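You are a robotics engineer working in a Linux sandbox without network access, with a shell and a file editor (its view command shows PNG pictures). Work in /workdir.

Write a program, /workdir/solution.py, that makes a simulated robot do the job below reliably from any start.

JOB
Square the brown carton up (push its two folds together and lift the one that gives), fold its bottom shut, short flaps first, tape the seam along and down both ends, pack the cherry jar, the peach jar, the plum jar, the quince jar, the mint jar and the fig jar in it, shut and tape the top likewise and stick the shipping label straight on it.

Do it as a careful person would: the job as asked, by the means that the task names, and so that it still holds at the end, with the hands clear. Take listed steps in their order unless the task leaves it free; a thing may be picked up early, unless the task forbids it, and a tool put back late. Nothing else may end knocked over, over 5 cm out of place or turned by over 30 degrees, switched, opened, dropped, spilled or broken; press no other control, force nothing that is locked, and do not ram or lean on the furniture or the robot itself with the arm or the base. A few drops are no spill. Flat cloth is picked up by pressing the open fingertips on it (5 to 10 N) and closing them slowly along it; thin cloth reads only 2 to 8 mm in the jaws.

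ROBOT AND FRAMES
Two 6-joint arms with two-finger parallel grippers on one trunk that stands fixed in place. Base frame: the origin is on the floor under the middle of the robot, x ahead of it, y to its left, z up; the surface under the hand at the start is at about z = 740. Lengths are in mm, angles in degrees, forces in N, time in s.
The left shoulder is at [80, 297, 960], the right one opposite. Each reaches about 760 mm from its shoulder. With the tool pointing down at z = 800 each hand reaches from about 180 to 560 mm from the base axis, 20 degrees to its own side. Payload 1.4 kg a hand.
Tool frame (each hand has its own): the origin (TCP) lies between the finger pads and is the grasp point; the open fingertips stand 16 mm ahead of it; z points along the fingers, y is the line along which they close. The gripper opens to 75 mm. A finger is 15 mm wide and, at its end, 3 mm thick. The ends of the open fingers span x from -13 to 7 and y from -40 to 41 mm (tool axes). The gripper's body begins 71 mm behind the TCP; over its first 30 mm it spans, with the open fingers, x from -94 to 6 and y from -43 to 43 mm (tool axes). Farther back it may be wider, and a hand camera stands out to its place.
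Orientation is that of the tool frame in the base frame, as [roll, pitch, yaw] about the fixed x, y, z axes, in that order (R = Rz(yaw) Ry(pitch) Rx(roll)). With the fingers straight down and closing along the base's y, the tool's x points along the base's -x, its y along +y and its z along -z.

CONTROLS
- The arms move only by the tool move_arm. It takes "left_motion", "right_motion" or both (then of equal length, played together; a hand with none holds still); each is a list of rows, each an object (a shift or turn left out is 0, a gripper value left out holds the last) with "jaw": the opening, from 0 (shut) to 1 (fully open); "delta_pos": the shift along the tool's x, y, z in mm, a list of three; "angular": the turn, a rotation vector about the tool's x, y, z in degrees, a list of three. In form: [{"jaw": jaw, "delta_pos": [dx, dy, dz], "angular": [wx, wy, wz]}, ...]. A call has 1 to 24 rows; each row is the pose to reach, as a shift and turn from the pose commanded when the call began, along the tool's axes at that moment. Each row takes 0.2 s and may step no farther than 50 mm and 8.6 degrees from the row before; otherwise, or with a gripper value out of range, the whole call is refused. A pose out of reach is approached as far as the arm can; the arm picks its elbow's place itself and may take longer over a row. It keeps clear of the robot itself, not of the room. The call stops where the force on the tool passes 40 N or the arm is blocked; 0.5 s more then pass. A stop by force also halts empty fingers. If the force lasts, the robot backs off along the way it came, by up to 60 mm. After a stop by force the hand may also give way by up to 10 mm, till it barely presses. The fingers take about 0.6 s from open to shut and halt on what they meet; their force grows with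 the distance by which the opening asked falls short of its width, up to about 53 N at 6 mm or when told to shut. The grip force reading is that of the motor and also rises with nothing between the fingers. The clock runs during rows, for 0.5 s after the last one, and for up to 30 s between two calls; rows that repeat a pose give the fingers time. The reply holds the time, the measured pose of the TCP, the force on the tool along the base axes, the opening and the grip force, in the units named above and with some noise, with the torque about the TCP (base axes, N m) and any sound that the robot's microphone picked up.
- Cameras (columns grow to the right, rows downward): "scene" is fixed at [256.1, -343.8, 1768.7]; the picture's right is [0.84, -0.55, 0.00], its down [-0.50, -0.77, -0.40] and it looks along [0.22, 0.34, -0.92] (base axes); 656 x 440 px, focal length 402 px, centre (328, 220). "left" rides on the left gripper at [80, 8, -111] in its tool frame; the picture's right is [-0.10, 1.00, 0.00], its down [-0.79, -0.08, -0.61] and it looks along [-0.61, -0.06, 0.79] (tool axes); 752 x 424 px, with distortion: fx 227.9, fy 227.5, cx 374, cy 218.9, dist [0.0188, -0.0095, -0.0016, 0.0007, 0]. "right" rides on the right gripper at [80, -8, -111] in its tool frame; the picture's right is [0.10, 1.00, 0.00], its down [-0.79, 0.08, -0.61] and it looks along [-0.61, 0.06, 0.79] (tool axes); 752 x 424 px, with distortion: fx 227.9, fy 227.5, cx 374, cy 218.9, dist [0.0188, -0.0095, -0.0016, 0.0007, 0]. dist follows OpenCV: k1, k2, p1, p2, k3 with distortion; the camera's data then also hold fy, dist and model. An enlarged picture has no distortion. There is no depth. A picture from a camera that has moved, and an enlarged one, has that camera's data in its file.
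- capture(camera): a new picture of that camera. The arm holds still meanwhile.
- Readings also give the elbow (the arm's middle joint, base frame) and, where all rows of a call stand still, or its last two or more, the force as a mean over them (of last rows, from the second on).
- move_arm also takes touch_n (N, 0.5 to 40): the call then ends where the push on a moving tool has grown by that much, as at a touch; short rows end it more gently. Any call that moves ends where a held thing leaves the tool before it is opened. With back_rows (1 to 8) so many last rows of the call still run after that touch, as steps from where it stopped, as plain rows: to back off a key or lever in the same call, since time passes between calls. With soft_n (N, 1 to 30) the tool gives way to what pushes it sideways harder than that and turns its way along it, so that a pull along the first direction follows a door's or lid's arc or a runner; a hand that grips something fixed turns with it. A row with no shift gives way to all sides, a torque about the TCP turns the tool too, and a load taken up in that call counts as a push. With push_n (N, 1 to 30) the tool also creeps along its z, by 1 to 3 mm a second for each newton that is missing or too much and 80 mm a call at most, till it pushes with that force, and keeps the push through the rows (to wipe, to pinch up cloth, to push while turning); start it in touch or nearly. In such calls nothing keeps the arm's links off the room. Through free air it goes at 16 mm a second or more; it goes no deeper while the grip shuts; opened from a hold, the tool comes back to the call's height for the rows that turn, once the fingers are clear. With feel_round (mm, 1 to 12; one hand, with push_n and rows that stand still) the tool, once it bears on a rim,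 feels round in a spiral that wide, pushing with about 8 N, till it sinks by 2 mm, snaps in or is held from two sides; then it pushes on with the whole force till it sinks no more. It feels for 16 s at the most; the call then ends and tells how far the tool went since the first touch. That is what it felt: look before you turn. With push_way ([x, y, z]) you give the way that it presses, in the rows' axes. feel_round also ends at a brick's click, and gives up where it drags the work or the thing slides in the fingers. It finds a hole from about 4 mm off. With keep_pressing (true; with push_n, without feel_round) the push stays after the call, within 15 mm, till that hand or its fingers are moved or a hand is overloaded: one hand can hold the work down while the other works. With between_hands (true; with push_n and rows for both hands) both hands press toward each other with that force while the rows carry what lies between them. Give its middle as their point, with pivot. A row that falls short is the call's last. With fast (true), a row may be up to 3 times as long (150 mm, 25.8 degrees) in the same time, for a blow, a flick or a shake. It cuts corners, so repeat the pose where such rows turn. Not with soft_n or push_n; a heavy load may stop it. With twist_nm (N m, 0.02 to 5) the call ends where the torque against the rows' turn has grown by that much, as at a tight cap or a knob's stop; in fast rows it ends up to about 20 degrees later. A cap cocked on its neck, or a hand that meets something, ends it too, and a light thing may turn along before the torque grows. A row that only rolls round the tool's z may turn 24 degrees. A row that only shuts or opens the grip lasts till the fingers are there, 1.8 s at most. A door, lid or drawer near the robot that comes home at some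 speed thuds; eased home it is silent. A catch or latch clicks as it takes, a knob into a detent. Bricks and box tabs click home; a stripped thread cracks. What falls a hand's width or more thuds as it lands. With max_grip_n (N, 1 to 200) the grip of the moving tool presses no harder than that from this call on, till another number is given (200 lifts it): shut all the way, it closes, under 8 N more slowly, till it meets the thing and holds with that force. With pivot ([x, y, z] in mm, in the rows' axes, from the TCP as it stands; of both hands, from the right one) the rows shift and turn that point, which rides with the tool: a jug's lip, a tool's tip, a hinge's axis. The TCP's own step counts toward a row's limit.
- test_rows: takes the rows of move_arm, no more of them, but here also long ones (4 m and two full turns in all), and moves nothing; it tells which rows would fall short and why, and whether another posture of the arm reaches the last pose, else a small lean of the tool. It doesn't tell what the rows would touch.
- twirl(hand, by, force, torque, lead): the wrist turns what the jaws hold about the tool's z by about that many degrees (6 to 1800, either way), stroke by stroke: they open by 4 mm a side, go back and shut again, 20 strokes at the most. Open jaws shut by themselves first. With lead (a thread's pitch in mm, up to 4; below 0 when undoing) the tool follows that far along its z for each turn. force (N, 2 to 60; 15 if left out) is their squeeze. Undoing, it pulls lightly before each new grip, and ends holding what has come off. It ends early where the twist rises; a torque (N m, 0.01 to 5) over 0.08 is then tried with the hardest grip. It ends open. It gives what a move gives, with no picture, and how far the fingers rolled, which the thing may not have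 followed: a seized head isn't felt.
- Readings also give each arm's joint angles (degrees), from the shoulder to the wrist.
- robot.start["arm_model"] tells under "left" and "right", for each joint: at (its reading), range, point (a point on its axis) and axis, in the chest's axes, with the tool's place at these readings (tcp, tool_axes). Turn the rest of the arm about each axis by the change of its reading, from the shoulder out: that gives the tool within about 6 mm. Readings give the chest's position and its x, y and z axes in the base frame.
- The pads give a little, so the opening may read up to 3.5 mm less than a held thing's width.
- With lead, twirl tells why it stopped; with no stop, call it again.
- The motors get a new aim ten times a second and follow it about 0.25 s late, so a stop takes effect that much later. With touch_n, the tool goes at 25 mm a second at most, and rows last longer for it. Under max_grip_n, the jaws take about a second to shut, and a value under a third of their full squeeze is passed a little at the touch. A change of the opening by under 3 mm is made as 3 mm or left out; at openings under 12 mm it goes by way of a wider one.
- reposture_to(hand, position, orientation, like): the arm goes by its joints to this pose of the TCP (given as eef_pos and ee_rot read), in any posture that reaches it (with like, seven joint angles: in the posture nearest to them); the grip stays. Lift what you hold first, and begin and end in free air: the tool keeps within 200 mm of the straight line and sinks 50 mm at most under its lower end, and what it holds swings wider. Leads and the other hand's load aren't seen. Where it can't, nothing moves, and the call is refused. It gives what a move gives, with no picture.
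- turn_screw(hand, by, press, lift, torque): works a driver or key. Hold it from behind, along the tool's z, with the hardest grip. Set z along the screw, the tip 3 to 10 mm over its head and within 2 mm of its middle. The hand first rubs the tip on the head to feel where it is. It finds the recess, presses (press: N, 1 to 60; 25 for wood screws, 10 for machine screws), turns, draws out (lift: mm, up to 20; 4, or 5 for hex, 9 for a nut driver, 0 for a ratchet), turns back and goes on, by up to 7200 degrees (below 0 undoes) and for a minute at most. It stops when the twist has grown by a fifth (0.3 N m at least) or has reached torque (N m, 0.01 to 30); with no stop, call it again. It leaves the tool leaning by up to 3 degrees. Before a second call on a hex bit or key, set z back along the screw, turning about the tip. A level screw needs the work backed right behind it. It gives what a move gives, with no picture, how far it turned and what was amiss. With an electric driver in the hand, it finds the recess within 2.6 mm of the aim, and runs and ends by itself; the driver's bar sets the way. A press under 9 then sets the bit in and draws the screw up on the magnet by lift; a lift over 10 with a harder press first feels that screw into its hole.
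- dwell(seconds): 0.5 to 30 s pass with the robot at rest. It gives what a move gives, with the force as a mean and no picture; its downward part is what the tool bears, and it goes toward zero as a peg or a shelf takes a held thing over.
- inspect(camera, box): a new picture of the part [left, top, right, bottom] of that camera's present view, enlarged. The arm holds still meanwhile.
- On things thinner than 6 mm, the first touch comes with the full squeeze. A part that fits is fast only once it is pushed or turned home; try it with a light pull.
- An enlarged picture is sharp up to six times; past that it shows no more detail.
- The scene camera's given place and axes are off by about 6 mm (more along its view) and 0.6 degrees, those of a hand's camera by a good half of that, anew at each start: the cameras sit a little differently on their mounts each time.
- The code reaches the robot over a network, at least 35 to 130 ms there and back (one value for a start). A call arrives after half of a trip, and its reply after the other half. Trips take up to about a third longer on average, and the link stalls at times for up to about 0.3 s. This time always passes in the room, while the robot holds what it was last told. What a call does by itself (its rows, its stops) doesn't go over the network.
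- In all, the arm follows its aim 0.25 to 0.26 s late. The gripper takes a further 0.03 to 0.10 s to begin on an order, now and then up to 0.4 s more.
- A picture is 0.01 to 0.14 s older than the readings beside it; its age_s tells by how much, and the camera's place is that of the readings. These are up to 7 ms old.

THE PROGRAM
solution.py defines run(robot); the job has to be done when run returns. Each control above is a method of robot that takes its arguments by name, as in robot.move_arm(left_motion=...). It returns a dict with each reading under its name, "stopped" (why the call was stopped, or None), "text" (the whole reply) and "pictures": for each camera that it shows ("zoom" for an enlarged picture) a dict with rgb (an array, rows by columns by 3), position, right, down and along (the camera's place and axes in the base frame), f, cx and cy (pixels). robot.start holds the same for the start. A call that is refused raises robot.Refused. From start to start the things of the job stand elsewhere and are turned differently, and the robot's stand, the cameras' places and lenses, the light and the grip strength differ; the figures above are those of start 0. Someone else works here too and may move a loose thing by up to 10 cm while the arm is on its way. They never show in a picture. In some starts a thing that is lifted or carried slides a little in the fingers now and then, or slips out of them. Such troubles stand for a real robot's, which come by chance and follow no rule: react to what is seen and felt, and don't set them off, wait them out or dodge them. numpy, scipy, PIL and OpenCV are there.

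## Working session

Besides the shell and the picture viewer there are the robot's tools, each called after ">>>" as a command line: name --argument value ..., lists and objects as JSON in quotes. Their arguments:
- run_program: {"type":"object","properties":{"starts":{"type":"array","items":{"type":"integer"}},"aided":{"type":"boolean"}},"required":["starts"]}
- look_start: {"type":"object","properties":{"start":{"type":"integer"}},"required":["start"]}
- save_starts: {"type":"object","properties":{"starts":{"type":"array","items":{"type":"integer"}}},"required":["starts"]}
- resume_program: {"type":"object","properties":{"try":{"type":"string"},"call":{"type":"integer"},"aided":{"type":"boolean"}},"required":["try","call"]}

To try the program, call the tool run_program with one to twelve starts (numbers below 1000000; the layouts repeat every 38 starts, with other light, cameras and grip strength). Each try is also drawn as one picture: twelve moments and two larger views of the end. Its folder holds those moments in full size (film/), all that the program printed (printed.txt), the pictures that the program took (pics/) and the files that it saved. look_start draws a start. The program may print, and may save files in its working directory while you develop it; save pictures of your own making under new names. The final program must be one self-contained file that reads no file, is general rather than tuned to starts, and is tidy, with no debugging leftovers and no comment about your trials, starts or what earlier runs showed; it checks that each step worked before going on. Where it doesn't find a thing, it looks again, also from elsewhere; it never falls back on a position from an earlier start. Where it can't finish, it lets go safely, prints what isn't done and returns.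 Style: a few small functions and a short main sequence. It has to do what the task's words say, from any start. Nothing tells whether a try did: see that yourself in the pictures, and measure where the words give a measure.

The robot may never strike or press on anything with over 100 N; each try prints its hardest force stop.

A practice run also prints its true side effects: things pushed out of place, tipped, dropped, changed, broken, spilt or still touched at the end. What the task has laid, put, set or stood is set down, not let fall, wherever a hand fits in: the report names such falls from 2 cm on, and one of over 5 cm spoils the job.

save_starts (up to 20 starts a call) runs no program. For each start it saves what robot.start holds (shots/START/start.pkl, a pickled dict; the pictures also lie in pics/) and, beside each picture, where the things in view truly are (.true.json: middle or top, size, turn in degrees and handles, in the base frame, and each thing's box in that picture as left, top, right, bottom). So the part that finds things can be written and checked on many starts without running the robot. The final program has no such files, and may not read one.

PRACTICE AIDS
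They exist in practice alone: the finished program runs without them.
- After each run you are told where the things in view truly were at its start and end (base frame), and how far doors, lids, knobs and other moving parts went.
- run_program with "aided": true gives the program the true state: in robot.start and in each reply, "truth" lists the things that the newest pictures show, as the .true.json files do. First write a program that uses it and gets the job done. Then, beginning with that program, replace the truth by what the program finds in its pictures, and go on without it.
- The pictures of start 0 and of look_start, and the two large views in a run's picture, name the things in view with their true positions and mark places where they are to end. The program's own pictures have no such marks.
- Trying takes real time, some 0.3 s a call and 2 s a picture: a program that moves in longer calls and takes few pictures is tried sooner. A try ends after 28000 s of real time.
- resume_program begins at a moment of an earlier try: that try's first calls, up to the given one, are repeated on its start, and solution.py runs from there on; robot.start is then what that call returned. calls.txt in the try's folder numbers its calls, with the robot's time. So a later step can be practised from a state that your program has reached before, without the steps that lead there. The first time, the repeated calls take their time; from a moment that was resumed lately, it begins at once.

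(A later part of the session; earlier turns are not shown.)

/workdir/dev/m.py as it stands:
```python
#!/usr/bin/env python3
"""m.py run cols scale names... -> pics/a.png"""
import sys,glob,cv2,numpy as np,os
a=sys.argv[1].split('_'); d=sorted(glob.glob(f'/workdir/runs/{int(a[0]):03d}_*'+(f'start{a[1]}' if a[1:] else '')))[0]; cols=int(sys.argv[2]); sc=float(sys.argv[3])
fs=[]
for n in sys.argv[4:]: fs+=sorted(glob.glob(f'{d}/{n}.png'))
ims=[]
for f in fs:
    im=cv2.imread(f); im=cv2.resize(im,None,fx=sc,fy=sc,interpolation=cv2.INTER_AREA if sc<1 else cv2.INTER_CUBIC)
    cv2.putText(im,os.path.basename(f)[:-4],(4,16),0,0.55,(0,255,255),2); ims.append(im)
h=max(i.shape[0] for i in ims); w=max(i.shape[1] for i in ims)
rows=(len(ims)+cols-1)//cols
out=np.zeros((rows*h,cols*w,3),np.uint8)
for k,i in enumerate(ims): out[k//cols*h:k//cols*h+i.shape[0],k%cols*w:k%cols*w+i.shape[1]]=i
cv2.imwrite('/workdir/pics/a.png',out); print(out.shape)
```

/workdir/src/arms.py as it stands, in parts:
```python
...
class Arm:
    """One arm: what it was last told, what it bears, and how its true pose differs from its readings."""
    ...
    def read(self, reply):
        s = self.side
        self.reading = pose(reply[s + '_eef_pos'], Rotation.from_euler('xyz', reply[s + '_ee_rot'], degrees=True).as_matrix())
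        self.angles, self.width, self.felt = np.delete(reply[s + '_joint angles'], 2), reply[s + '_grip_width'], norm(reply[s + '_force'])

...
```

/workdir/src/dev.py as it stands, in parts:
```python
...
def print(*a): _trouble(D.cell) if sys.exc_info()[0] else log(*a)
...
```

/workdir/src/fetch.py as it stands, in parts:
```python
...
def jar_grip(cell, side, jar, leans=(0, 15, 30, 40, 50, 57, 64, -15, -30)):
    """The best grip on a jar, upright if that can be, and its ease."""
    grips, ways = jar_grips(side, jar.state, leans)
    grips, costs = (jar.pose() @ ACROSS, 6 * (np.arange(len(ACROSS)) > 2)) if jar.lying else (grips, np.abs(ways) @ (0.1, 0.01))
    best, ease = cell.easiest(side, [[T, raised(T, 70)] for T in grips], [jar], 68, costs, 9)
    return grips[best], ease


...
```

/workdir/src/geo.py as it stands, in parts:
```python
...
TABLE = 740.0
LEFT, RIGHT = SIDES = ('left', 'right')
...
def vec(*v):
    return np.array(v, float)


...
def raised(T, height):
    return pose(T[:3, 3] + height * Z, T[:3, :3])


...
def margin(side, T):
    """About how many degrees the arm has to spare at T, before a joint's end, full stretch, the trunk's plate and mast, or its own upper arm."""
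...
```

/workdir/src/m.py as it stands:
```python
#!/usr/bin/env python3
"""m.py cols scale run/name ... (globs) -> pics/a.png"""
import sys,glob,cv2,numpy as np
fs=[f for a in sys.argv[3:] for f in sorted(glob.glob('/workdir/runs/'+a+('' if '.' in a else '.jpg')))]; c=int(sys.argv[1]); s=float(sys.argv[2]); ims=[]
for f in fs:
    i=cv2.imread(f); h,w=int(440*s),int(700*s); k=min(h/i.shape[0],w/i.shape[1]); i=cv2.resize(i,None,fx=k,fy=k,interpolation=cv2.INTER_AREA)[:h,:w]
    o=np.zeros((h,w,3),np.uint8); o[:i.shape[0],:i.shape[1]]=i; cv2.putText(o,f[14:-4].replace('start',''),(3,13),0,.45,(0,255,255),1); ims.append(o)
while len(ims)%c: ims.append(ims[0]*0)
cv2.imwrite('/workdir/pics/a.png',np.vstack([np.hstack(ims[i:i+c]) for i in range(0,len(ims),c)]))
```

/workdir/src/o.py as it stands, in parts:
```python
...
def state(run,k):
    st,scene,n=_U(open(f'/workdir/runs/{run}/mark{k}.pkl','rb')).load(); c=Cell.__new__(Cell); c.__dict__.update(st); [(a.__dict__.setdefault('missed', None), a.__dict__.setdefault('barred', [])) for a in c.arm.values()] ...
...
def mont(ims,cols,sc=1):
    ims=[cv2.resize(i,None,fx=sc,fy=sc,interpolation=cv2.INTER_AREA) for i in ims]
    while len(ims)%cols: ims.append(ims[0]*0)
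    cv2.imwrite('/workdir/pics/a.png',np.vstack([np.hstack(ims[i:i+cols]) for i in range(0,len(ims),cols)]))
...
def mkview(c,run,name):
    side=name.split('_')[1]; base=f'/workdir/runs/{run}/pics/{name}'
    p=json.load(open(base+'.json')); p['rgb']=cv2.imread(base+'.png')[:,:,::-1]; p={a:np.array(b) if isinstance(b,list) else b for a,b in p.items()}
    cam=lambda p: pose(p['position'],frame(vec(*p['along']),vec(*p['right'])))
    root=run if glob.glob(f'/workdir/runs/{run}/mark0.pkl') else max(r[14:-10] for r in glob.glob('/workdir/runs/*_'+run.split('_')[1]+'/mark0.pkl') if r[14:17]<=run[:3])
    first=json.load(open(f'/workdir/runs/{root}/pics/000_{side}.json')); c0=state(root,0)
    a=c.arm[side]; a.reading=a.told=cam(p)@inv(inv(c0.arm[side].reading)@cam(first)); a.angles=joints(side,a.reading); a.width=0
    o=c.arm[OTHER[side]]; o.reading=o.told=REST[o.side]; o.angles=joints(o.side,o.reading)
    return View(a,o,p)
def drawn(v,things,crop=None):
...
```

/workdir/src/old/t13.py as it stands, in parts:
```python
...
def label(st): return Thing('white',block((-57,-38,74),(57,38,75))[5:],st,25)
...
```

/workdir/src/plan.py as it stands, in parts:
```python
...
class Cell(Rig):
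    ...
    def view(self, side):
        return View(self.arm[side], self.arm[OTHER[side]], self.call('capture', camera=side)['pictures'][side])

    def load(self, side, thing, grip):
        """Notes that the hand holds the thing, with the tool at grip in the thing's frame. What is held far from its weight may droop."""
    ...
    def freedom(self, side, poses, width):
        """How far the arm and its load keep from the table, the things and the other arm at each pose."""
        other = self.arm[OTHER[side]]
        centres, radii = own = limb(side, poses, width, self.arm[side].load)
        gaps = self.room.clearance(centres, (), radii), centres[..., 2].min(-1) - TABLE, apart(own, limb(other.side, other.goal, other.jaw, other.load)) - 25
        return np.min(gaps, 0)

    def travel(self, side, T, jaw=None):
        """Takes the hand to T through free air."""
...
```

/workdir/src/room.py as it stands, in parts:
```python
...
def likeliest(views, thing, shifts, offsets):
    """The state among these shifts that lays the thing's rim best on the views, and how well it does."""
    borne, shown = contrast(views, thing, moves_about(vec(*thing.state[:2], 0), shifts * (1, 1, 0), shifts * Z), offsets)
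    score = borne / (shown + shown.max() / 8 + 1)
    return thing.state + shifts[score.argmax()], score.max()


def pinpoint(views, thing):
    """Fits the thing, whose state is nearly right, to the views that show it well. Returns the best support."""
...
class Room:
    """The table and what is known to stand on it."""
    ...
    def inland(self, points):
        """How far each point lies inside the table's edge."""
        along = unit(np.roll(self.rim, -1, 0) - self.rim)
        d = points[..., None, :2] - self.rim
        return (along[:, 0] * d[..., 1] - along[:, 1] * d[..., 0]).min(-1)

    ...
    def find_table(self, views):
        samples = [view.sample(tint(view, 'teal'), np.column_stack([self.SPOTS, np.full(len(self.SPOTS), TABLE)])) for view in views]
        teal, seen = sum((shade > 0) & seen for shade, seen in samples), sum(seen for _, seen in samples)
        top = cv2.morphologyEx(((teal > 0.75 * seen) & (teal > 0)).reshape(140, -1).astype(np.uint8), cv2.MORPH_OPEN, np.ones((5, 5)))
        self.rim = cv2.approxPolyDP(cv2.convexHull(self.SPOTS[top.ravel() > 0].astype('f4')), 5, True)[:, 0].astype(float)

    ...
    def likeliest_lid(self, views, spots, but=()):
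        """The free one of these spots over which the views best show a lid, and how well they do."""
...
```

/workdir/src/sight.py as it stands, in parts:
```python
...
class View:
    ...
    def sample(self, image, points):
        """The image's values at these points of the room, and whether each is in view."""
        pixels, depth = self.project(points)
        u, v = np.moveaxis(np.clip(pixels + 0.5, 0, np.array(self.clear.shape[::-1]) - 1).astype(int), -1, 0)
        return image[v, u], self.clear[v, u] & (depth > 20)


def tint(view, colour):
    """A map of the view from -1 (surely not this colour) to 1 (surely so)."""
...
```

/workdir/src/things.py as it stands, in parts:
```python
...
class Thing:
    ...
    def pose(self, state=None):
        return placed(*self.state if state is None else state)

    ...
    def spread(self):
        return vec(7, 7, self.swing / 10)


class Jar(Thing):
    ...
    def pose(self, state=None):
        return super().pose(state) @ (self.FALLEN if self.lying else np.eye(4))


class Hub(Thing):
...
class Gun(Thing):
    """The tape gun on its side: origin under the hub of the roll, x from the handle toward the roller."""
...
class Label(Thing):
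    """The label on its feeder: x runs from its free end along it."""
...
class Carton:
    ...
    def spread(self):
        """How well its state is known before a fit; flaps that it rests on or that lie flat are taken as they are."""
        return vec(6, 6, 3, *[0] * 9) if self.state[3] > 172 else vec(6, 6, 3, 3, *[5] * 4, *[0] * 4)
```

View /workdir/runs/111_start31/film.png

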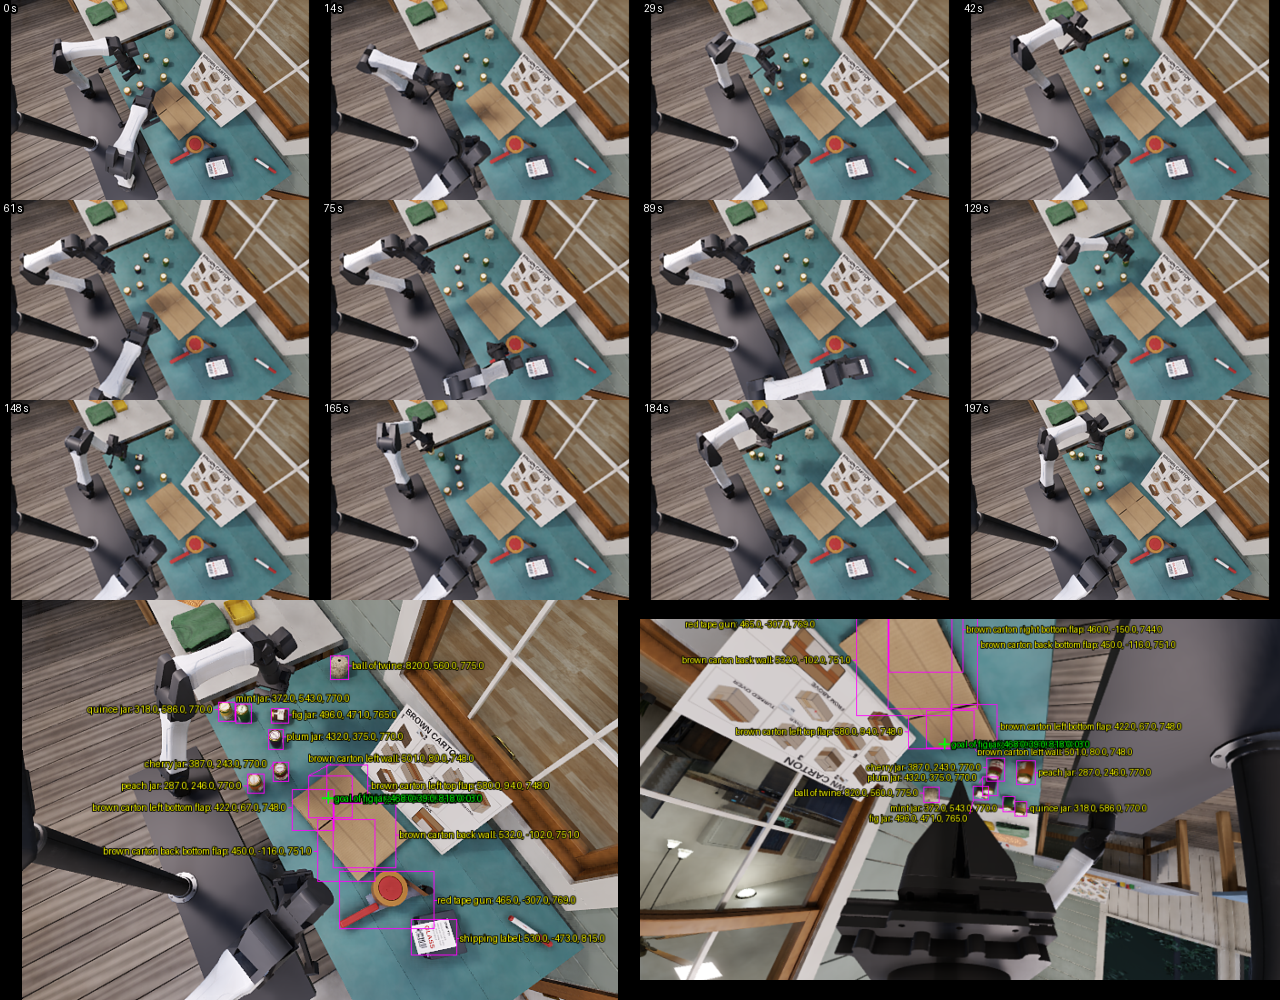

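```bash
cd /workdir/src; cat > /tmp/t3.py <<'E'
exec(open('o.py').read())
c=state('111_start31',1); r=c.room
jar=min(r.jars,key=lambda j:norm(j.state[:2]-(657,318))); jar.state=vec(678,322,0)
T,e=jar_grip(c,LEFT,jar); print(e, T[:3,2]*10, margin(LEFT,T), [margin(LEFT,raised(T,h)).round(1) for h in (12,52,70,102,172)])
c.load(LEFT,jar,inv(jar.pose())@T); a=c.arm[LEFT]; a.goal=raised(T,12); a.jaw=0
def go(side,*path,**k):
    path=np.array(path); f=c.freedom(side,path,0)
    for P,x in zip(path,f): print((P@inv(a.grip))[:3,3].round(), x.round(), margin(side,P).round())
c.go=go; Arm.force=lambda s:np.zeros(3)
c.travel(LEFT, raised(jar.pose((405,545,33))@a.grip,70))
E
python3 -c "exec(open('/tmp/t3.py').read())"; sed -n 84,167p room.py
```

```text
10.233000602433586 [ 6.4  0.2 -7.7] 15.303063344944455 [np.float64(14.8), np.float64(12.0), np.float64(10.2), np.float64(6.5), np.float64(-6.0)]
[678. 322. 772.] 32.0 13.0
[678. 322. 792.] 52.0 12.0
[664. 354. 803.] 63.0 16.0
[647. 384. 812.] 58.0 21.0
[628. 412. 821.] 36.0 26.0
[606. 438. 829.] 29.0 32.0
[581. 461. 836.] 35.0 39.0
[555. 482. 842.] 41.0 46.0
[527. 501. 846.] 51.0 53.0
[497. 516. 849.] 70.0 60.0
[467. 529. 851.] 94.0 51.0
[436. 538. 851.] 111.0 42.0
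[405. 545. 850.] 110.0 33.0
[406. 545. 830.] 90.0 33.0
[405. 545. 810.] 70.0 33.0

class Room:
    """The table and what is known to stand on it."""
    SPOTS = grid(np.arange(150, 850, 5), np.arange(-700, 700, 5))

    def __init__(self):
        self.carton = self.gun = self.gun_home = self.gun_park = self.label = self.board = self.rim = None
        self.jars, self.packed, self.lifted, self.kept = [], [], [], []

    def things(self):
        return [thing for thing in (self.carton, self.gun, self.label, self.board, *self.jars) if thing and thing not in self.lifted]

    def clearance(self, points, but=(), radii=0):
        """How far each set of points, or balls, keeps from all things but these."""
        return np.min([(distance(points, *part) - radii).min(-1) for thing in self.things() if thing not in but for part in thing.solids()], 0)

    def inland(self, points):
        """How far each point lies inside the table's edge."""
        along = unit(np.roll(self.rim, -1, 0) - self.rim)
        d = points[..., None, :2] - self.rim
        return (along[:, 0] * d[..., 1] - along[:, 1] * d[..., 0]).min(-1)

    def vacant(self, points):
        """How far each point lies inside the table's edge and off what is kept free."""
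        return np.min([self.inland(points), *[distance(points, *part) - 40 for part in self.kept]], 0)

    def find_table(self, views):
        samples = [view.sample(tint(view, 'teal'), np.column_stack([self.SPOTS, np.full(len(self.SPOTS), TABLE)])) for view in views]
        teal, seen = sum((shade > 0) & seen for shade, seen in samples), sum(seen for _, seen in samples)
        top = cv2.morphologyEx(((teal > 0.75 * seen) & (teal > 0)).reshape(140, -1).astype(np.uint8), cv2.MORPH_OPEN, np.ones((5, 5)))
        self.rim = cv2.approxPolyDP(cv2.convexHull(self.SPOTS[top.ravel() > 0].astype('f4')), 5, True)[:, 0].astype(float)

    def find_fixtures(self, views):
        """Looks for those of the gun, the label and the sheet that are not yet found."""
        self.board = self.board or spotted(views, Board((680, 0, 0)), (220, 300, 40), (14, 20, 5), (12, 25))
        self.label = self.label or spotted(views, Label((550, 0, 0)), (290, 640, 60), (13, 13, 15), (7, 14))
        self.gun = self.gun or spotted_gun(views)

    def free(self, spots, but):
        """Those of the spots at which a jar has room."""
        return spots[(self.inland(spots) > 10) & (self.clearance(np.column_stack([spots, np.full(len(spots), TABLE + 10)])[:, None], but) > 15)]

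    def likeliest_lid(self, views, spots, but=()):
        """The free one of these spots over which the views best show a lid, and how well they do."""
        spots = self.free(spots, but)
        if not len(spots):
            return None, 0
        spots = spots[lid_scores(views, spots).argmax()] + spread((5, 5), (1, 1))
        scores = lid_scores(views, spots)
        return spots[scores >= scores.max() - 0.1].mean(0), scores.max()

    def find_jars(self, views, count):
        while len(self.jars) < count:
            spot, score = self.likeliest_lid(views, self.SPOTS)
            if score < 0.22:
                break
            self.jars.append(Jar((*spot, 0)))

    def find_fallen(self, views, jar, radius, swing):
        """Finds a jar on its side within these bounds; returns whether the views show it."""
        state = jar.state
        for reach, step, turns in ((radius, 5, np.arange(-swing, swing, 10)), (5, 1, np.arange(-10, 11, 2))):
            spots, yaws = np.vstack([state[:2], self.free(state[:2] + spread((reach, reach), (step, step)), [jar])]), state[2] + turns
            scores = body_scores(views, spots, yaws) - norm(spots - jar.state[:2], axis=1) / 1000
            yaw, spot = np.nonzero(scores >= scores.max() - 0.05 * (step == 1))
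            state = vec(*spots[spot].mean(0), yaws[yaw].mean())
        if scores.max() > 0.3:
            jar.state, jar.lying = state, True
        return scores.max() > 0.3

    def renew(self, views, thing, hidden_stays=False):
        """Finds a known thing anew; returns whether the views show it. With hidden_stays, a jar whose place is hidden is not sought elsewhere."""
        if thing not in self.jars:
            return refind(views, thing)
        if thing.lying:
            return self.find_fallen(views, thing, 20, 15)
        for radius, least in ((12, 0.25), (140, 0.4)):
            spot, score = self.likeliest_lid(views, thing.state[:2] + spread((radius, radius), (3, 3)), [thing])
            if score > least:
                thing.state = vec(*spot, thing.state[2])
                return True
            if score > -0.05 and radius == 12 and hidden_stays:
                break
        return False
```

```bash
cd /workdir/src; ./m.py 2 0.9 111_start31/pics/067_left.png 111_start31/pics/069_left.png 111_start31/pics/084_left.png 111_start31/film/07_129s.png
```

```text
(no output)
```

View /workdir/pics/a.png

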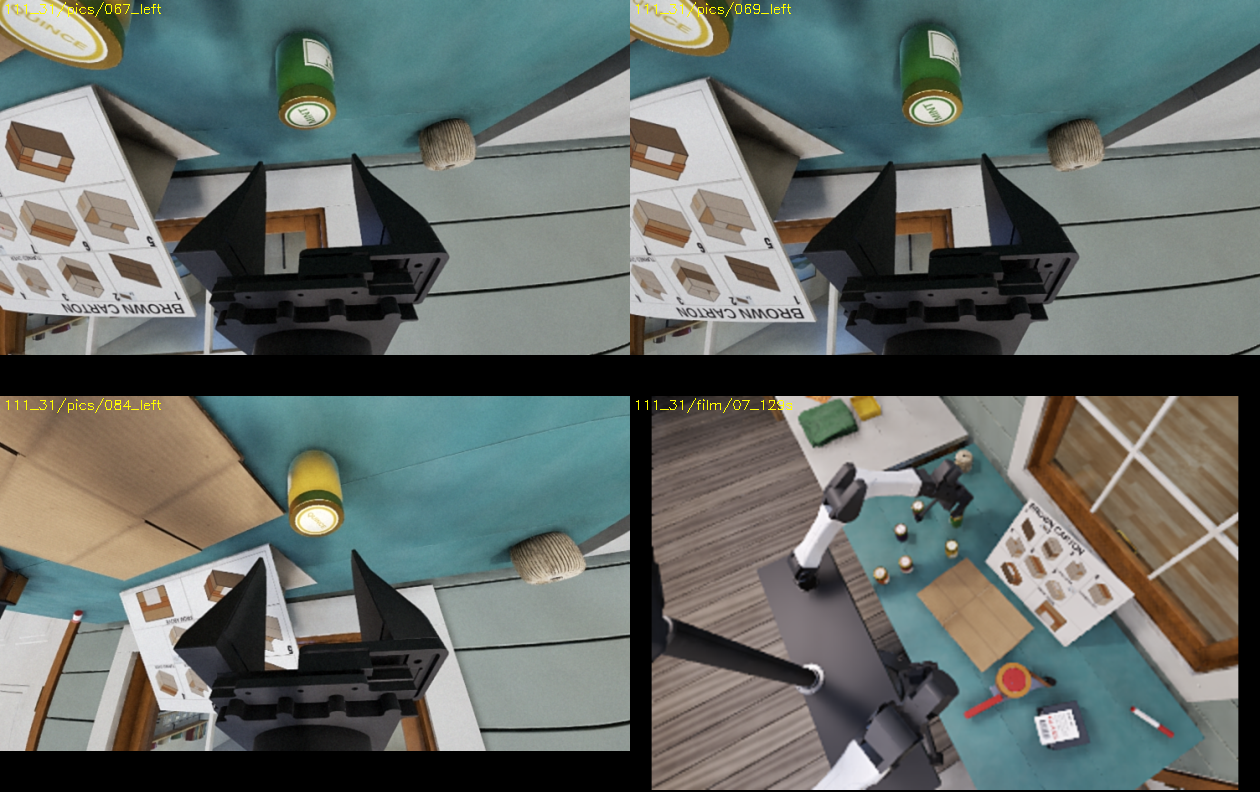

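```bash
cd /workdir/src; cat survey.py; sed -n 1,83p room.py; grep -vE "^ \[" /workdir/runs/109_start33/log.txt | head -24 | cut -c1-300
```

```text
# ---------------------------------------------------------------- looking round

CALIBRATION_GAZES = [((430, 20, 750), *way) for way in ((-50, 45, 90, 380), (-20, 45, -30, 380), (-20, 45, -90, 320), (-70, 75, -110, 320),
                                                        (-90, 40, -30, 320), (-60, 25, -60, 380), (-80, 30, 30, 380))]
SIDE_GAZES = [((230, 300, 770), -90, 60, 0, 300), ((560, 200, 770), -12, 52, 0, 400), ((520, 420, 770), 12, 52, 0, 400), ((260, 420, 770), 90, 60, 0, 340)]
MORE_GAZES = [((620, 60, 770), -25, 45, 0, 420), ((640, 400, 770), 10, 45, 0, 400), ((400, 540, 770), 45, 52, 0, 380), ((300, 150, 770), -80, 58, 0, 340)]


def calibrate(cell, view, doubt):
    """Learns the arms' faults from a view of the flat carton. Returns the doubt that is left of both."""
    carton, before, unknown = cell.room.carton, cell.room.carton.state, doubt[0, 0] > 900

    def fit(shift, doubt):
        carton.state = before + np.r_[shift, np.zeros(9)]
        x, after, support = refine(view, carton, doubt, aim_error(view, carton), (14, 10, 6, 4, 3, 2, 2))
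        return support * (x @ np.linalg.pinv(doubt, 1e-9) @ x < 60), carton.state + x[:12], x[12:], after

    fits = [fit((0, 0, yaw), doubt) for yaw in ((0, 180) if unknown else (0,))]
    if max(entry[0] for entry in fits) < 0.7:
        carton.state = before
        shift = search([view], carton, 130, 45, 10)
        moved = [fit(shift + (0, 0, yaw), doubt + np.diag(np.r_[50, 50, 10, np.zeros(57)] ** 2)) for yaw in ((0, 180) if unknown else (0,))]
        fits += [entry for entry in moved if entry[0] > 0.8]
    _, carton.state, change, after = max(fits + [(0.75 if unknown else 0.55, before, np.zeros(48), doubt)], key=lambda entry: entry[0])
    for side, part in zip(SIDES, change.reshape(2, 24)):
        cell.arm[side].learn(cell.arm[side].fault + part)
    return after


def tour(cell, side, gazes):
    for way in gazes:
        cell.go(side, *sweep(side, cell.goal(side), mirrored(side, *way)), step=45)
        yield cell.view(side)
    cell.go(side, *sweep(side, cell.goal(side), REST[side]), step=45)


def survey(cell):
    """Calibrates both arms on the flat carton and finds the things."""
    room = cell.room
    cell.move({side: sweep(side, cell.goal(side), REST[side]) for side in SIDES}, jaw=dict.fromkeys(SIDES, 0), step=45)
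    views = [cell.view(side) for side in SIDES]
    room.carton = Carton((420, 30, 0, 178, *[0] * 8))
    room.carton.state[:3] += search(views, room.carton, 200, 90, 14)
    doubt = np.diag(np.r_[50, 50, 10, np.zeros(9), FAULT_SPREAD, FAULT_SPREAD] ** 2)
    for view in views:
        doubt = calibrate(cell, view, doubt)
    close = []
    for side in SIDES:
        for k, view in enumerate(tour(cell, side, CALIBRATION_GAZES + SIDE_GAZES)):
            if k < len(CALIBRATION_GAZES):
                doubt = calibrate(cell, view, doubt)
            (close if k < len(CALIBRATION_GAZES) else views).append(view)
    if doubt[0, 0] > 100:
        raise Trouble('the flat carton was not found')
    room.carton.state[2] = wrapped(room.carton.state[2])
    for more in ([], MORE_GAZES):
        views += [view for side in SIDES if more for view in tour(cell, side, more)]
        room.find_table(views + close)
        room.find_fixtures(views)
        room.find_jars(views + close, 6)
        if room.gun and room.label and len(room.jars) == 6:
            room.gun_home = Gun(room.gun.state)
            return
    raise Trouble('not all things were found')


def likelier(views, carton, flaps, bend):
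    """How much better the views bear out the carton with these flaps at this bend than with them as they are thought to be."""
    def score():
        found = [edges(view, Outline(view, carton, carton.state, 7), 2)[:2] for view in views]
        return sum(hits.sum() - 0.62 * seen.sum() for seen, hits in found)

    before, thought = score(), carton.state.copy()
    carton.state[4:8][list(flaps)] = bend
    after, carton.state = score(), thought
    return after - before


def find_form(views, carton, wide):
    """Finds the carton in the likeliest of the forms that its last handling may have left it in. Returns whether it did."""
    fits = [(0.1, carton.axes, carton.state)]
    for carton.axes, state in [(carton.axes, carton.state), *carton.else_forms]:
        carton.state = state
        fits.append((refind(views, carton, wide), carton.axes, np.r_[carton.state[:4], state[4:]]))
        if fits[-1][0] > 0.85:
            break
    support, carton.axes, carton.state = max(fits, key=lambda fit: fit[0])
    return support > 0.1


def see_carton(cell):
    """Takes the hands to rest and finds the carton anew from there, else from nearer. Returns the views."""
    carton = cell.room.carton
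    cell.rest()
    views = [cell.view(side) for side in SIDES]
    for side in (*SIDES, None):
        if find_form(views, carton, side != LEFT):
            carton.else_forms = []
            return views
        if side:
            views.append(cell.look(side, carton.pose()[:3, 3], 400))
            cell.rest(side)
    raise Trouble('the carton was not found')


def confirm(cell):
    """Makes sure, just before the hands close in, that the carton has not been moved."""
    carton, before = cell.room.carton, cell.room.carton.state
    seen = refind([cell.view(side) for side in SIDES], carton)
    change = carton.state - before
    if seen and (norm(change[:2]) > 12 or abs(change[2]) > 5):
        raise Trouble('the carton was moved')
    carton.state = before


# ---------------------------------------------------------------- the room

def likeliest(views, thing, shifts, offsets):
    """The state among these shifts that lays the thing's rim best on the views, and how well it does."""
    borne, shown = contrast(views, thing, moves_about(vec(*thing.state[:2], 0), shifts * (1, 1, 0), shifts * Z), offsets)
    score = borne / (shown + shown.max() / 8 + 1)
    return thing.state + shifts[score.argmax()], score.max()


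def pinpoint(views, thing):
    """Fits the thing, whose state is nearly right, to the views that show it well. Returns the best support."""
    n, best = len(thing.state), 0.0
    doubt = np.diag(np.r_[thing.spread(), np.zeros(48)] ** 2)
    for view in views:
        x, after, support = refine(view, thing, doubt)
        if support > 0.5:
            thing.state, doubt = thing.state + x[:n], after
        best = max(best, support)
    return best


def spotted(views, thing, bounds, steps, offsets):
    """The thing where the views show it within these bounds, or None."""
    thing.state, score = likeliest(views, thing, spread(bounds, steps), offsets)
    return thing if score > 0.28 and pinpoint(views, thing) > 0.7 else None


def spotted_gun(views):
    hub, _ = likeliest(views, Hub((450, 0, 0)), spread((320, 700, 0), (8, 8, 1)), (6, 10))
    return spotted(views, Gun(hub), (8, 8, 180), (4, 4, 2), (5, 9))


def refind(views, thing, wide=False):
    """Fits a known thing anew, where it was, moved off by a hand's width or, if wide, more. Returns its support, or 0 if it is not seen."""
    before, fits = thing.state, []
    for radius, swing, step in ((12, 6, 4), (120, thing.swing, 8), (240, 90, 13))[:2 + wide]:
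        thing.state = before + np.r_[search(views, thing, radius, swing, step), np.zeros(len(before) - 3)]
        fits.append((pinpoint(views, thing), thing.state))
        if fits[-1][0] > 0.8:
            break
    support, thing.state = max(fits + [(0.6, before)], key=lambda fit: fit[0])
    return support * (support > 0.6)


def lid_scores(views, spots, T=placed(0, 0, 0)):
    """How much the views show the pale lid and golden rim of a jar with pose T, moved to each spot."""
    ring, tops = disc(0, 0, 0, 1) @ T[:3, :3].T, np.pad(spots, ((0, 0), (0, 1))) + at(T, LID * Z)
    borne = shown = 0
    for view in views:
        ray = view.camera()[:3, 3] - tops
        (inner, seen), (rim, also) = [view.sample(view.rgb, tops[:, None] + r * ring) for r in (11, 21)]
        signs = np.clip([(inner[..., 2] - rim[..., 2]) / (inner[..., 2] + rim[..., 2] + 20) / 0.18,
                         (rim[..., 0] - rim[..., 2]) / (rim.sum(-1) + 20) / 0.1 + 0.9,
                         (inner.min(-1) / (inner.max(-1) + 20) - 0.4) / 0.12], -1, 1).min(0)
        weight = (500 * np.maximum(ray @ T[:3, 2], 0) / norm(ray, axis=1) ** 2) ** 2 * (seen & also).all(1)
        borne, shown = borne + weight * (signs.mean(1) - 0.7 * signs.std(1)), shown + weight
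    return borne / (shown + 0.5)


def body_scores(views, spots, yaws):
    """How much the views show the outline of a jar that lies at each of these yaws and spots."""
    centres = np.column_stack([spots, np.full(len(spots), TABLE + 25)])
    s, c = np.array(sincos(np.r_[0, 0, 0, 180, 180, 180, 30:151:30, 210:331:30]))[..., None]
    along, (borne, shown) = np.r_[[-0.6, 0, 0.6] * 2, [1] * 5, [-1] * 5], np.zeros((2, len(yaws), len(spots)))
    for view in views:
        ray, image = (view.camera()[:3, 3] - centres)[:, None], tint(view, 'jar')
        for k, axis in enumerate(rot(Z, yaw) @ X for yaw in yaws):
            aside = unit(np.cross(ray, axis))
            rim = c * aside + s * np.sign(ray @ axis)[..., None] * np.cross(aside, axis)
            (inner, seen), (outer, also) = [view.sample(image, centres[:, None] + r * rim + h * np.outer(along, axis)) for r, h in ((20, 26), (29, 35))]
            borne[k] += (seen * also * (inner - outer)).sum(1) / 2
            shown[k] += (seen * also).sum(1)
    return borne / (shown + 4)


def lid_end(views, state):
    """How much the views bear out that a jar which lies here has its lid toward this yaw."""
    T, band = placed(*state) @ Jar.FALLEN, disc(0, 0, 55, 23, 24)[8:17]
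    gold = np.mean([np.prod(view.sample(tint(view, 'gold'), at(T, band)), 0) for view in views])
    return gold + lid_scores(views, spread((6, 6), (2, 2)), T).max()

== 0 survey call 0 t 0
TROUBLE 1 not all things were found survey:1110
TROUBLE 2 not all things were found survey:1110
TROUBLE 3 not all things were found survey:1110
 c [494 30 -0] b [745 42 -1] g [531 -233 10] l [566 -391 0] edge 300 [[426.0, 267.0], [333.0, 302.0], [609.0, 464.0], [677.0, 332.0], [653.0, 91.0], [380.0, 488.0]]
== 1 clear_jars call 297 t 550
 put jar l [657 89 0] -> [450 470 13] w 49.0
TROUBLE 4 the jar was not found locate:1170 < take:1203 < move_jar:1300 < clear_jars:1307
 truth {'cherry': [419.0, 270.0, 770.0], 'peach': [321.0, 303.0, 770.0], 'plum': [437.0, 464.0, 770.0], 'quince': [678.0, 341.0, 770.0], 'mint': [362.0, 486.0, 770.0], 'fig': [604.0, 477.0, 770.0], 'label': [575.0, -390.0, 815.0]}
 put jar l [686 337 0] -> [480 365 -24] w 49.0
 put jar l [617 476 0] -> [405 395 -47] w 49.0
 put jar l [429 269 0] -> [435 305 -84] w 49.0
 put jar l [332 306 0] -> [435 545 93] w 49.0
 put jar l [432 302 -84] -> [405 320 173] w 49.0
TROUBLE 5 the jar is not in the fingers take:1209 < move_jar:1300 < clear_jars:1307
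 truth {'cherry': [392.0, 318.0, 770.0], 'peach': [517.0, 555.0, 770.0], 'plum': [437.0, 464.0, 770.0], 'quince': [469.0, 361.0, 770.0], 'mint': [362.0, 486.0, 770.0], 'fig': [390.0, 389.0, 770.0], 'label': [575.0, -390.0, 815.0], 'gun': [499.0, -246.0, 769.0]}
 put jar l [534 554 0] -> [435 545 50] w 49.0
 put jar l [434 547 50] -> [435 545 80] w 49.0
== 2 park_gun call 459 t 801
 put tape gun r [532 -236 10] -> [470 -555 40] w 21.7
== 3 square_up call 471 t 828
 at [497 33 -1] ease 6
 touch skim 6.6 off -4.6 P -13.0
 touch open_tube 2.7 off -4.7 P -3.0
```

```bash
cd /workdir/src; cat > /tmp/t4.py <<'E'
exec(open('o.py').read())
run='109_start33'; c=state(run,1); r=c.room
names=sorted(f.split('/')[-1][:-5] for f in glob.glob(f'/workdir/runs/{run}/pics/*.json') if 'left' in f or 'right' in f)[2:34]
print(names)
V=[mkview(state(run,1),run,n) for n in names]
views=V[:2]+V[9:13]+V[20:]; close=V[2:9]+V[13:20]
print('jars',[round(float(r.likeliest_lid(views+close,j.state[:2]+spread((15,15),(3,3)),[j])[1]),2) for j in r.jars])
L=Label((550,0,0)); L.state,s=likeliest(views,L,spread((290,640,60),(13,13,15)),(7,14)); print('label',L.state,s,pinpoint(views,L),r.label.state)
hub,s=likeliest(views,Hub((450,0,0)),spread((320,700,0),(8,8,1)),(6,10)); print('hub',hub,s,r.gun.state)
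G=Gun(hub); G.state,s=likeliest(views,G,spread((8,8,180),(4,4,2)),(5,9)); print('gun',G.state,s,pinpoint(views,G))
mont([drawn(v,[r.label,r.gun]+r.jars) for v in V[20:24]+V[28:32]],3,0.6)
E
python3 -c "exec(open('/tmp/t4.py').read())"
```

```text
['002_left', '003_right', '006_left', '009_left', '011_left', '014_left', '016_left', '019_left', '021_left', '024_left', '026_left', '029_left', '031_left', '036_right', '039_right', '041_right', '044_right', '046_right', '049_right', '051_right', '054_right', '056_right', '059_right', '061_right', '067_left', '069_left', '071_left', '074_left', '077_right', '079_right', '082_right', '084_right']
jars [0.6, 0.69, 0.6, 0.5, 0.61, 0.76]
label [ 576. -403.    0.] 0.6815889567619222 1.0 [ 565.9 -391.3    0.2]
hub [ 538. -232.    0.] 0.7697485897028558 [ 530.7 -233.    10. ]
gun [ 538. -236.   10.] 0.7240978584068631 1.0
```

View /workdir/pics/a.png

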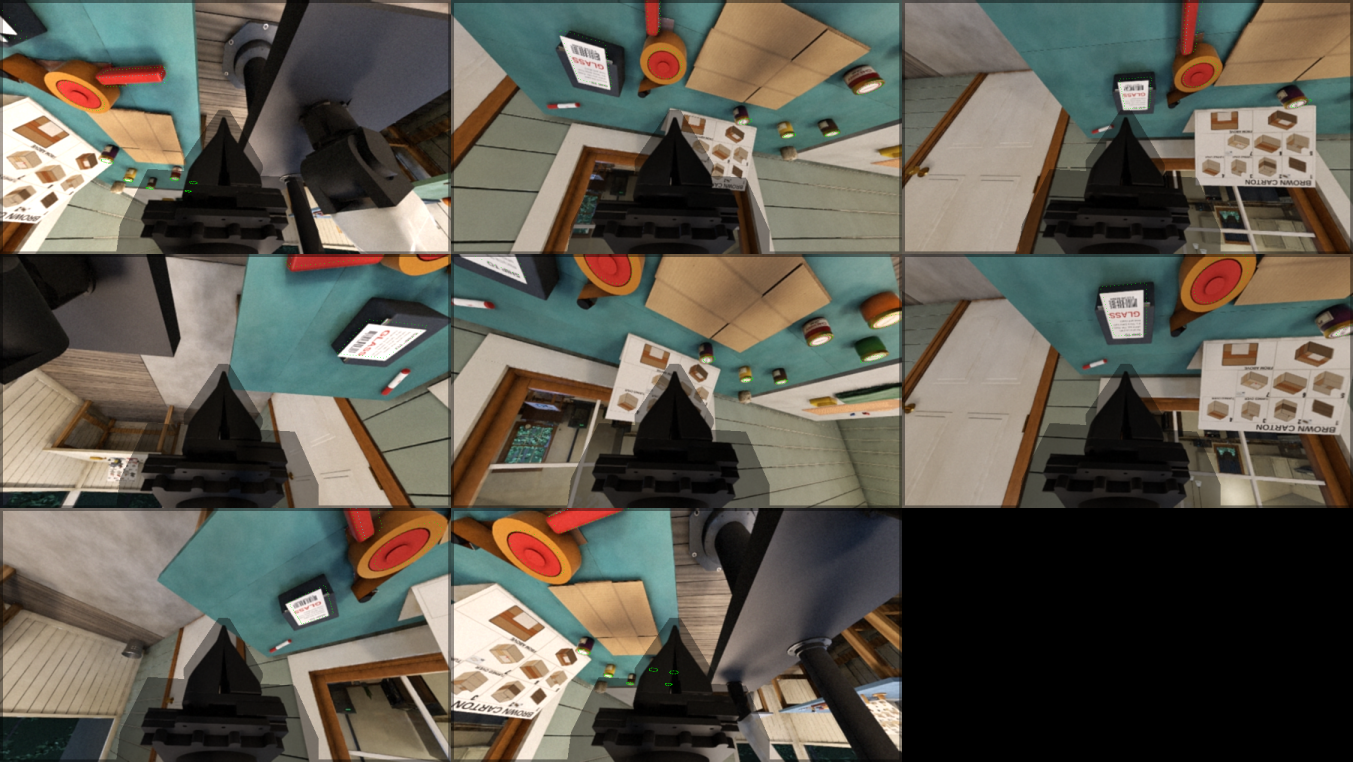

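```bash
cd /workdir/src; cat >> /tmp/t4.py <<'E'
print(r.rim.tolist())
for vs in (V[:24],V):
    r.find_table(vs); print(r.rim.tolist(), [r.inland(j.state).round() for j in r.jars])
samples = [view.sample(tint(view, 'teal'), np.column_stack([r.SPOTS, np.full(len(r.SPOTS), TABLE)])) for view in V]
teal, seen = sum((shade > 0) & seen for shade, seen in samples), sum(seen for _, seen in samples)
im=np.dstack([(teal>0.75*seen)*255,teal/np.maximum(seen,1)*255,seen*12]).reshape(140,-1,3).clip(0,255).astype('u1')[::-1,::-1]
a=cv2.resize(im,None,fx=2.7,fy=2.7,interpolation=0); 
mont([cv2.resize(a,(752,424))]+[bgr(v) for v in V[9:13]+V[26:27]],2,0.8)
E
python3 -c "exec(open('/tmp/t4.py').read())" | tail -3; grep -n "def tint" -A22 sight.py
```

```text
[[845.0, 675.0], [440.0, 695.0], [305.0, 270.0], [290.0, -610.0], [295.0, -670.0], [380.0, -690.0], [845.0, -680.0]]
[[835.0, 670.0], [525.0, 695.0], [445.0, 695.0], [305.0, 270.0], [290.0, -480.0], [295.0, -690.0], [595.0, -690.0], [845.0, -675.0], [845.0, 545.0]] [np.float64(116.0), np.float64(16.0), np.float64(224.0), np.float64(168.0), np.float64(192.0), np.float64(4.0)]
[[840.0, 675.0], [550.0, 695.0], [435.0, 690.0], [305.0, 270.0], [290.0, -480.0], [295.0, -695.0], [610.0, -690.0], [845.0, -675.0]] [np.float64(117.0), np.float64(17.0), np.float64(227.0), np.float64(164.0), np.float64(190.0), np.float64(8.0)]
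55:def tint(view, colour):
56-    """A map of the view from -1 (surely not this colour) to 1 (surely so)."""
57-    r, g, b = view.rgb.transpose(2, 0, 1)
58-    total = r + g + b + 20
59-    warm, red = (r - b) / total, (r - g) / total
60-    scores = {'card': lambda: np.minimum((warm - 0.03) / 0.04, (0.2 - red) / 0.04), 'red': lambda: ((r - 2 * g + b) / total - 0.12) / 0.08,
61-              'white': lambda: (view.rgb.min(2) - 125) / 45, 'teal': lambda: np.minimum((-warm - 0.04) / 0.03, (-red - 0.045) / 0.025),
62-              'jar': lambda: np.maximum(r - 0.85 * np.minimum(g, b), g - b - 0.12 * total) / total / 0.04,
63-              'gold': lambda: 1 - np.abs(cv2.cvtColor(view.rgb, cv2.COLOR_RGB2HSV)[..., 0] - 46) / 15}
64-    return np.clip(scores[colour](), -1, 1)
65-
66-
67-def normals(faces):
68-    return unit(np.cross(faces[:, 1] - faces[:, 0], faces[:, 2] - faces[:, 1]))
69-
70-
71-def covering(faces, eye, points):
72-    """Where on the sight line from the eye (0) to each point (1) the nearest face lies; inf if there is none."""
73-    rays, corners, n = (points - eye).T, faces - eye, normals(faces)
74-    sides = np.cross(corners, np.roll(corners, -1, 1)) @ rays
75-    share = (n * corners[:, 0]).sum(1)[:, None] / np.minimum(n @ rays, -1e-9)
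76-    return np.where((sides <= 0).all(1), share, np.inf).min(0)
77-
```

View /workdir/pics/a.png

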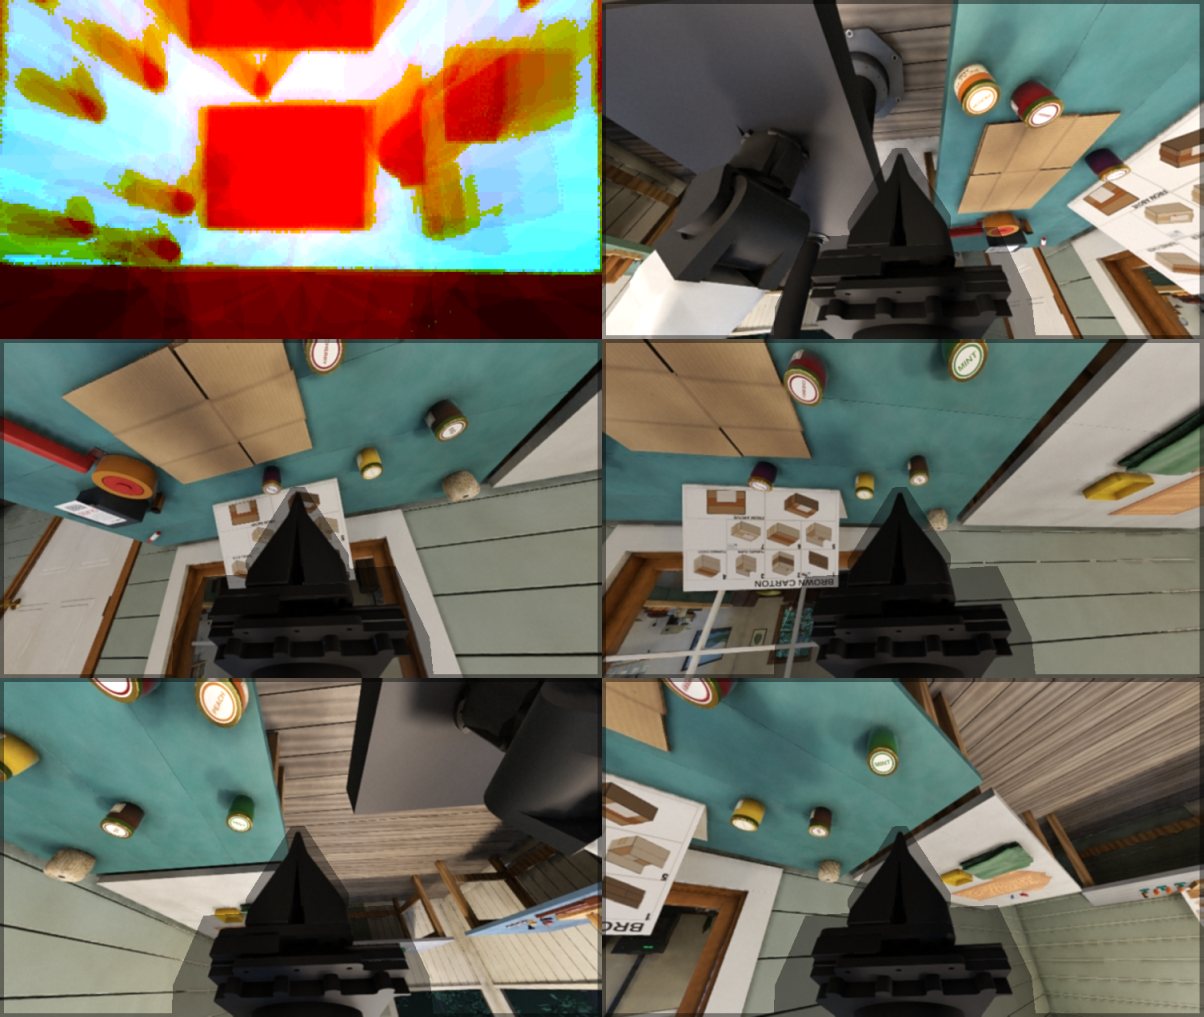

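```bash
cd /workdir/src; cat > /tmp/t5.py <<'E'
exec(open('o.py').read())
from multiprocessing import Pool
runs={}
for f in sorted(glob.glob('/workdir/runs/*/mark1.pkl')):
    run=f.split('/')[-2]
    if int(run[:3])>=85 and glob.glob(f'/workdir/runs/{run}/mark0.pkl') and len(glob.glob(f'/workdir/runs/{run}/pics/*_right.png'))>11: runs[int(run.split('start')[1])%38]=run
def one(run):
    try:
        r=state(run,1).room
        names=sorted(f.split('/')[-1][:-5] for f in glob.glob(f'/workdir/runs/{run}/pics/*.json') if 'left' in f or 'right' in f)[2:26]
        V=[mkview(state(run,1),run,n) for n in names]
        samples = [view.sample(tint(view, 'teal'), np.column_stack([r.SPOTS, np.full(len(r.SPOTS), TABLE)])) for view in V]
        return run, sum((shade > 0) & seen for shade, seen in samples), sum(seen for _, seen in samples), [j.state for j in r.jars]
    except Exception as e: print(run, repr(e))
out=[]
for k in sorted(runs): out.append(one(runs[k]))
pickle.dump([o for o in out if o],open('/tmp/teal.pkl','wb')); print(sorted(runs))
E
time python3 -c "exec(open('/tmp/t5.py').read())"; cat > /tmp/t6.py <<'E'
exec(open('o.py').read())
S=Room.SPOTS; ims=[]
def hull(top): return cv2.approxPolyDP(cv2.convexHull(S[top.ravel() > 0].astype('f4')), 5, True)[:, 0].astype(float)
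for run,teal,seen,jars in pickle.load(open('/tmp/teal.pkl','rb')):
    share=(teal/np.maximum(seen,1)).reshape(140,-1)
    top=cv2.morphologyEx((share>0.75).astype('u1'), cv2.MORPH_OPEN, np.ones((5,5)))
    more=cv2.erode(cv2.morphologyEx((share>0.3).astype('u1'), cv2.MORPH_OPEN, np.ones((9,9))), np.ones((5,5)))
    im=cv2.cvtColor((share*200).astype('u1'),cv2.COLOR_GRAY2BGR)
    for t,col in ((top,(0,0,255)),(top|more,(0,255,0))):
        cv2.polylines(im,[((hull(t)-(150,-700))/5)[:,::-1].astype('i4')],True,col,1)
    im=np.ascontiguousarray(im[::-1,::-1]); cv2.putText(im,run[9:],(120,20),0,.5,(0,255,255)); ims.append(np.pad(im,((2,2),(2,2),(0,0))))
mont(ims,5)
E
python3 -c "exec(open('/tmp/t6.py').read())"
```

```text
[0, 1, 2, 3, 4, 5, 6, 7, 8, 10, 11, 12, 13, 14, 15, 16, 17, 18, 19, 20, 21, 22, 23, 24, 25, 26, 27, 28, 29, 30, 31, 33, 34, 35, 36, 37]
real	0m32.437s
user	0m34.216s
sys	0m1.687s
```

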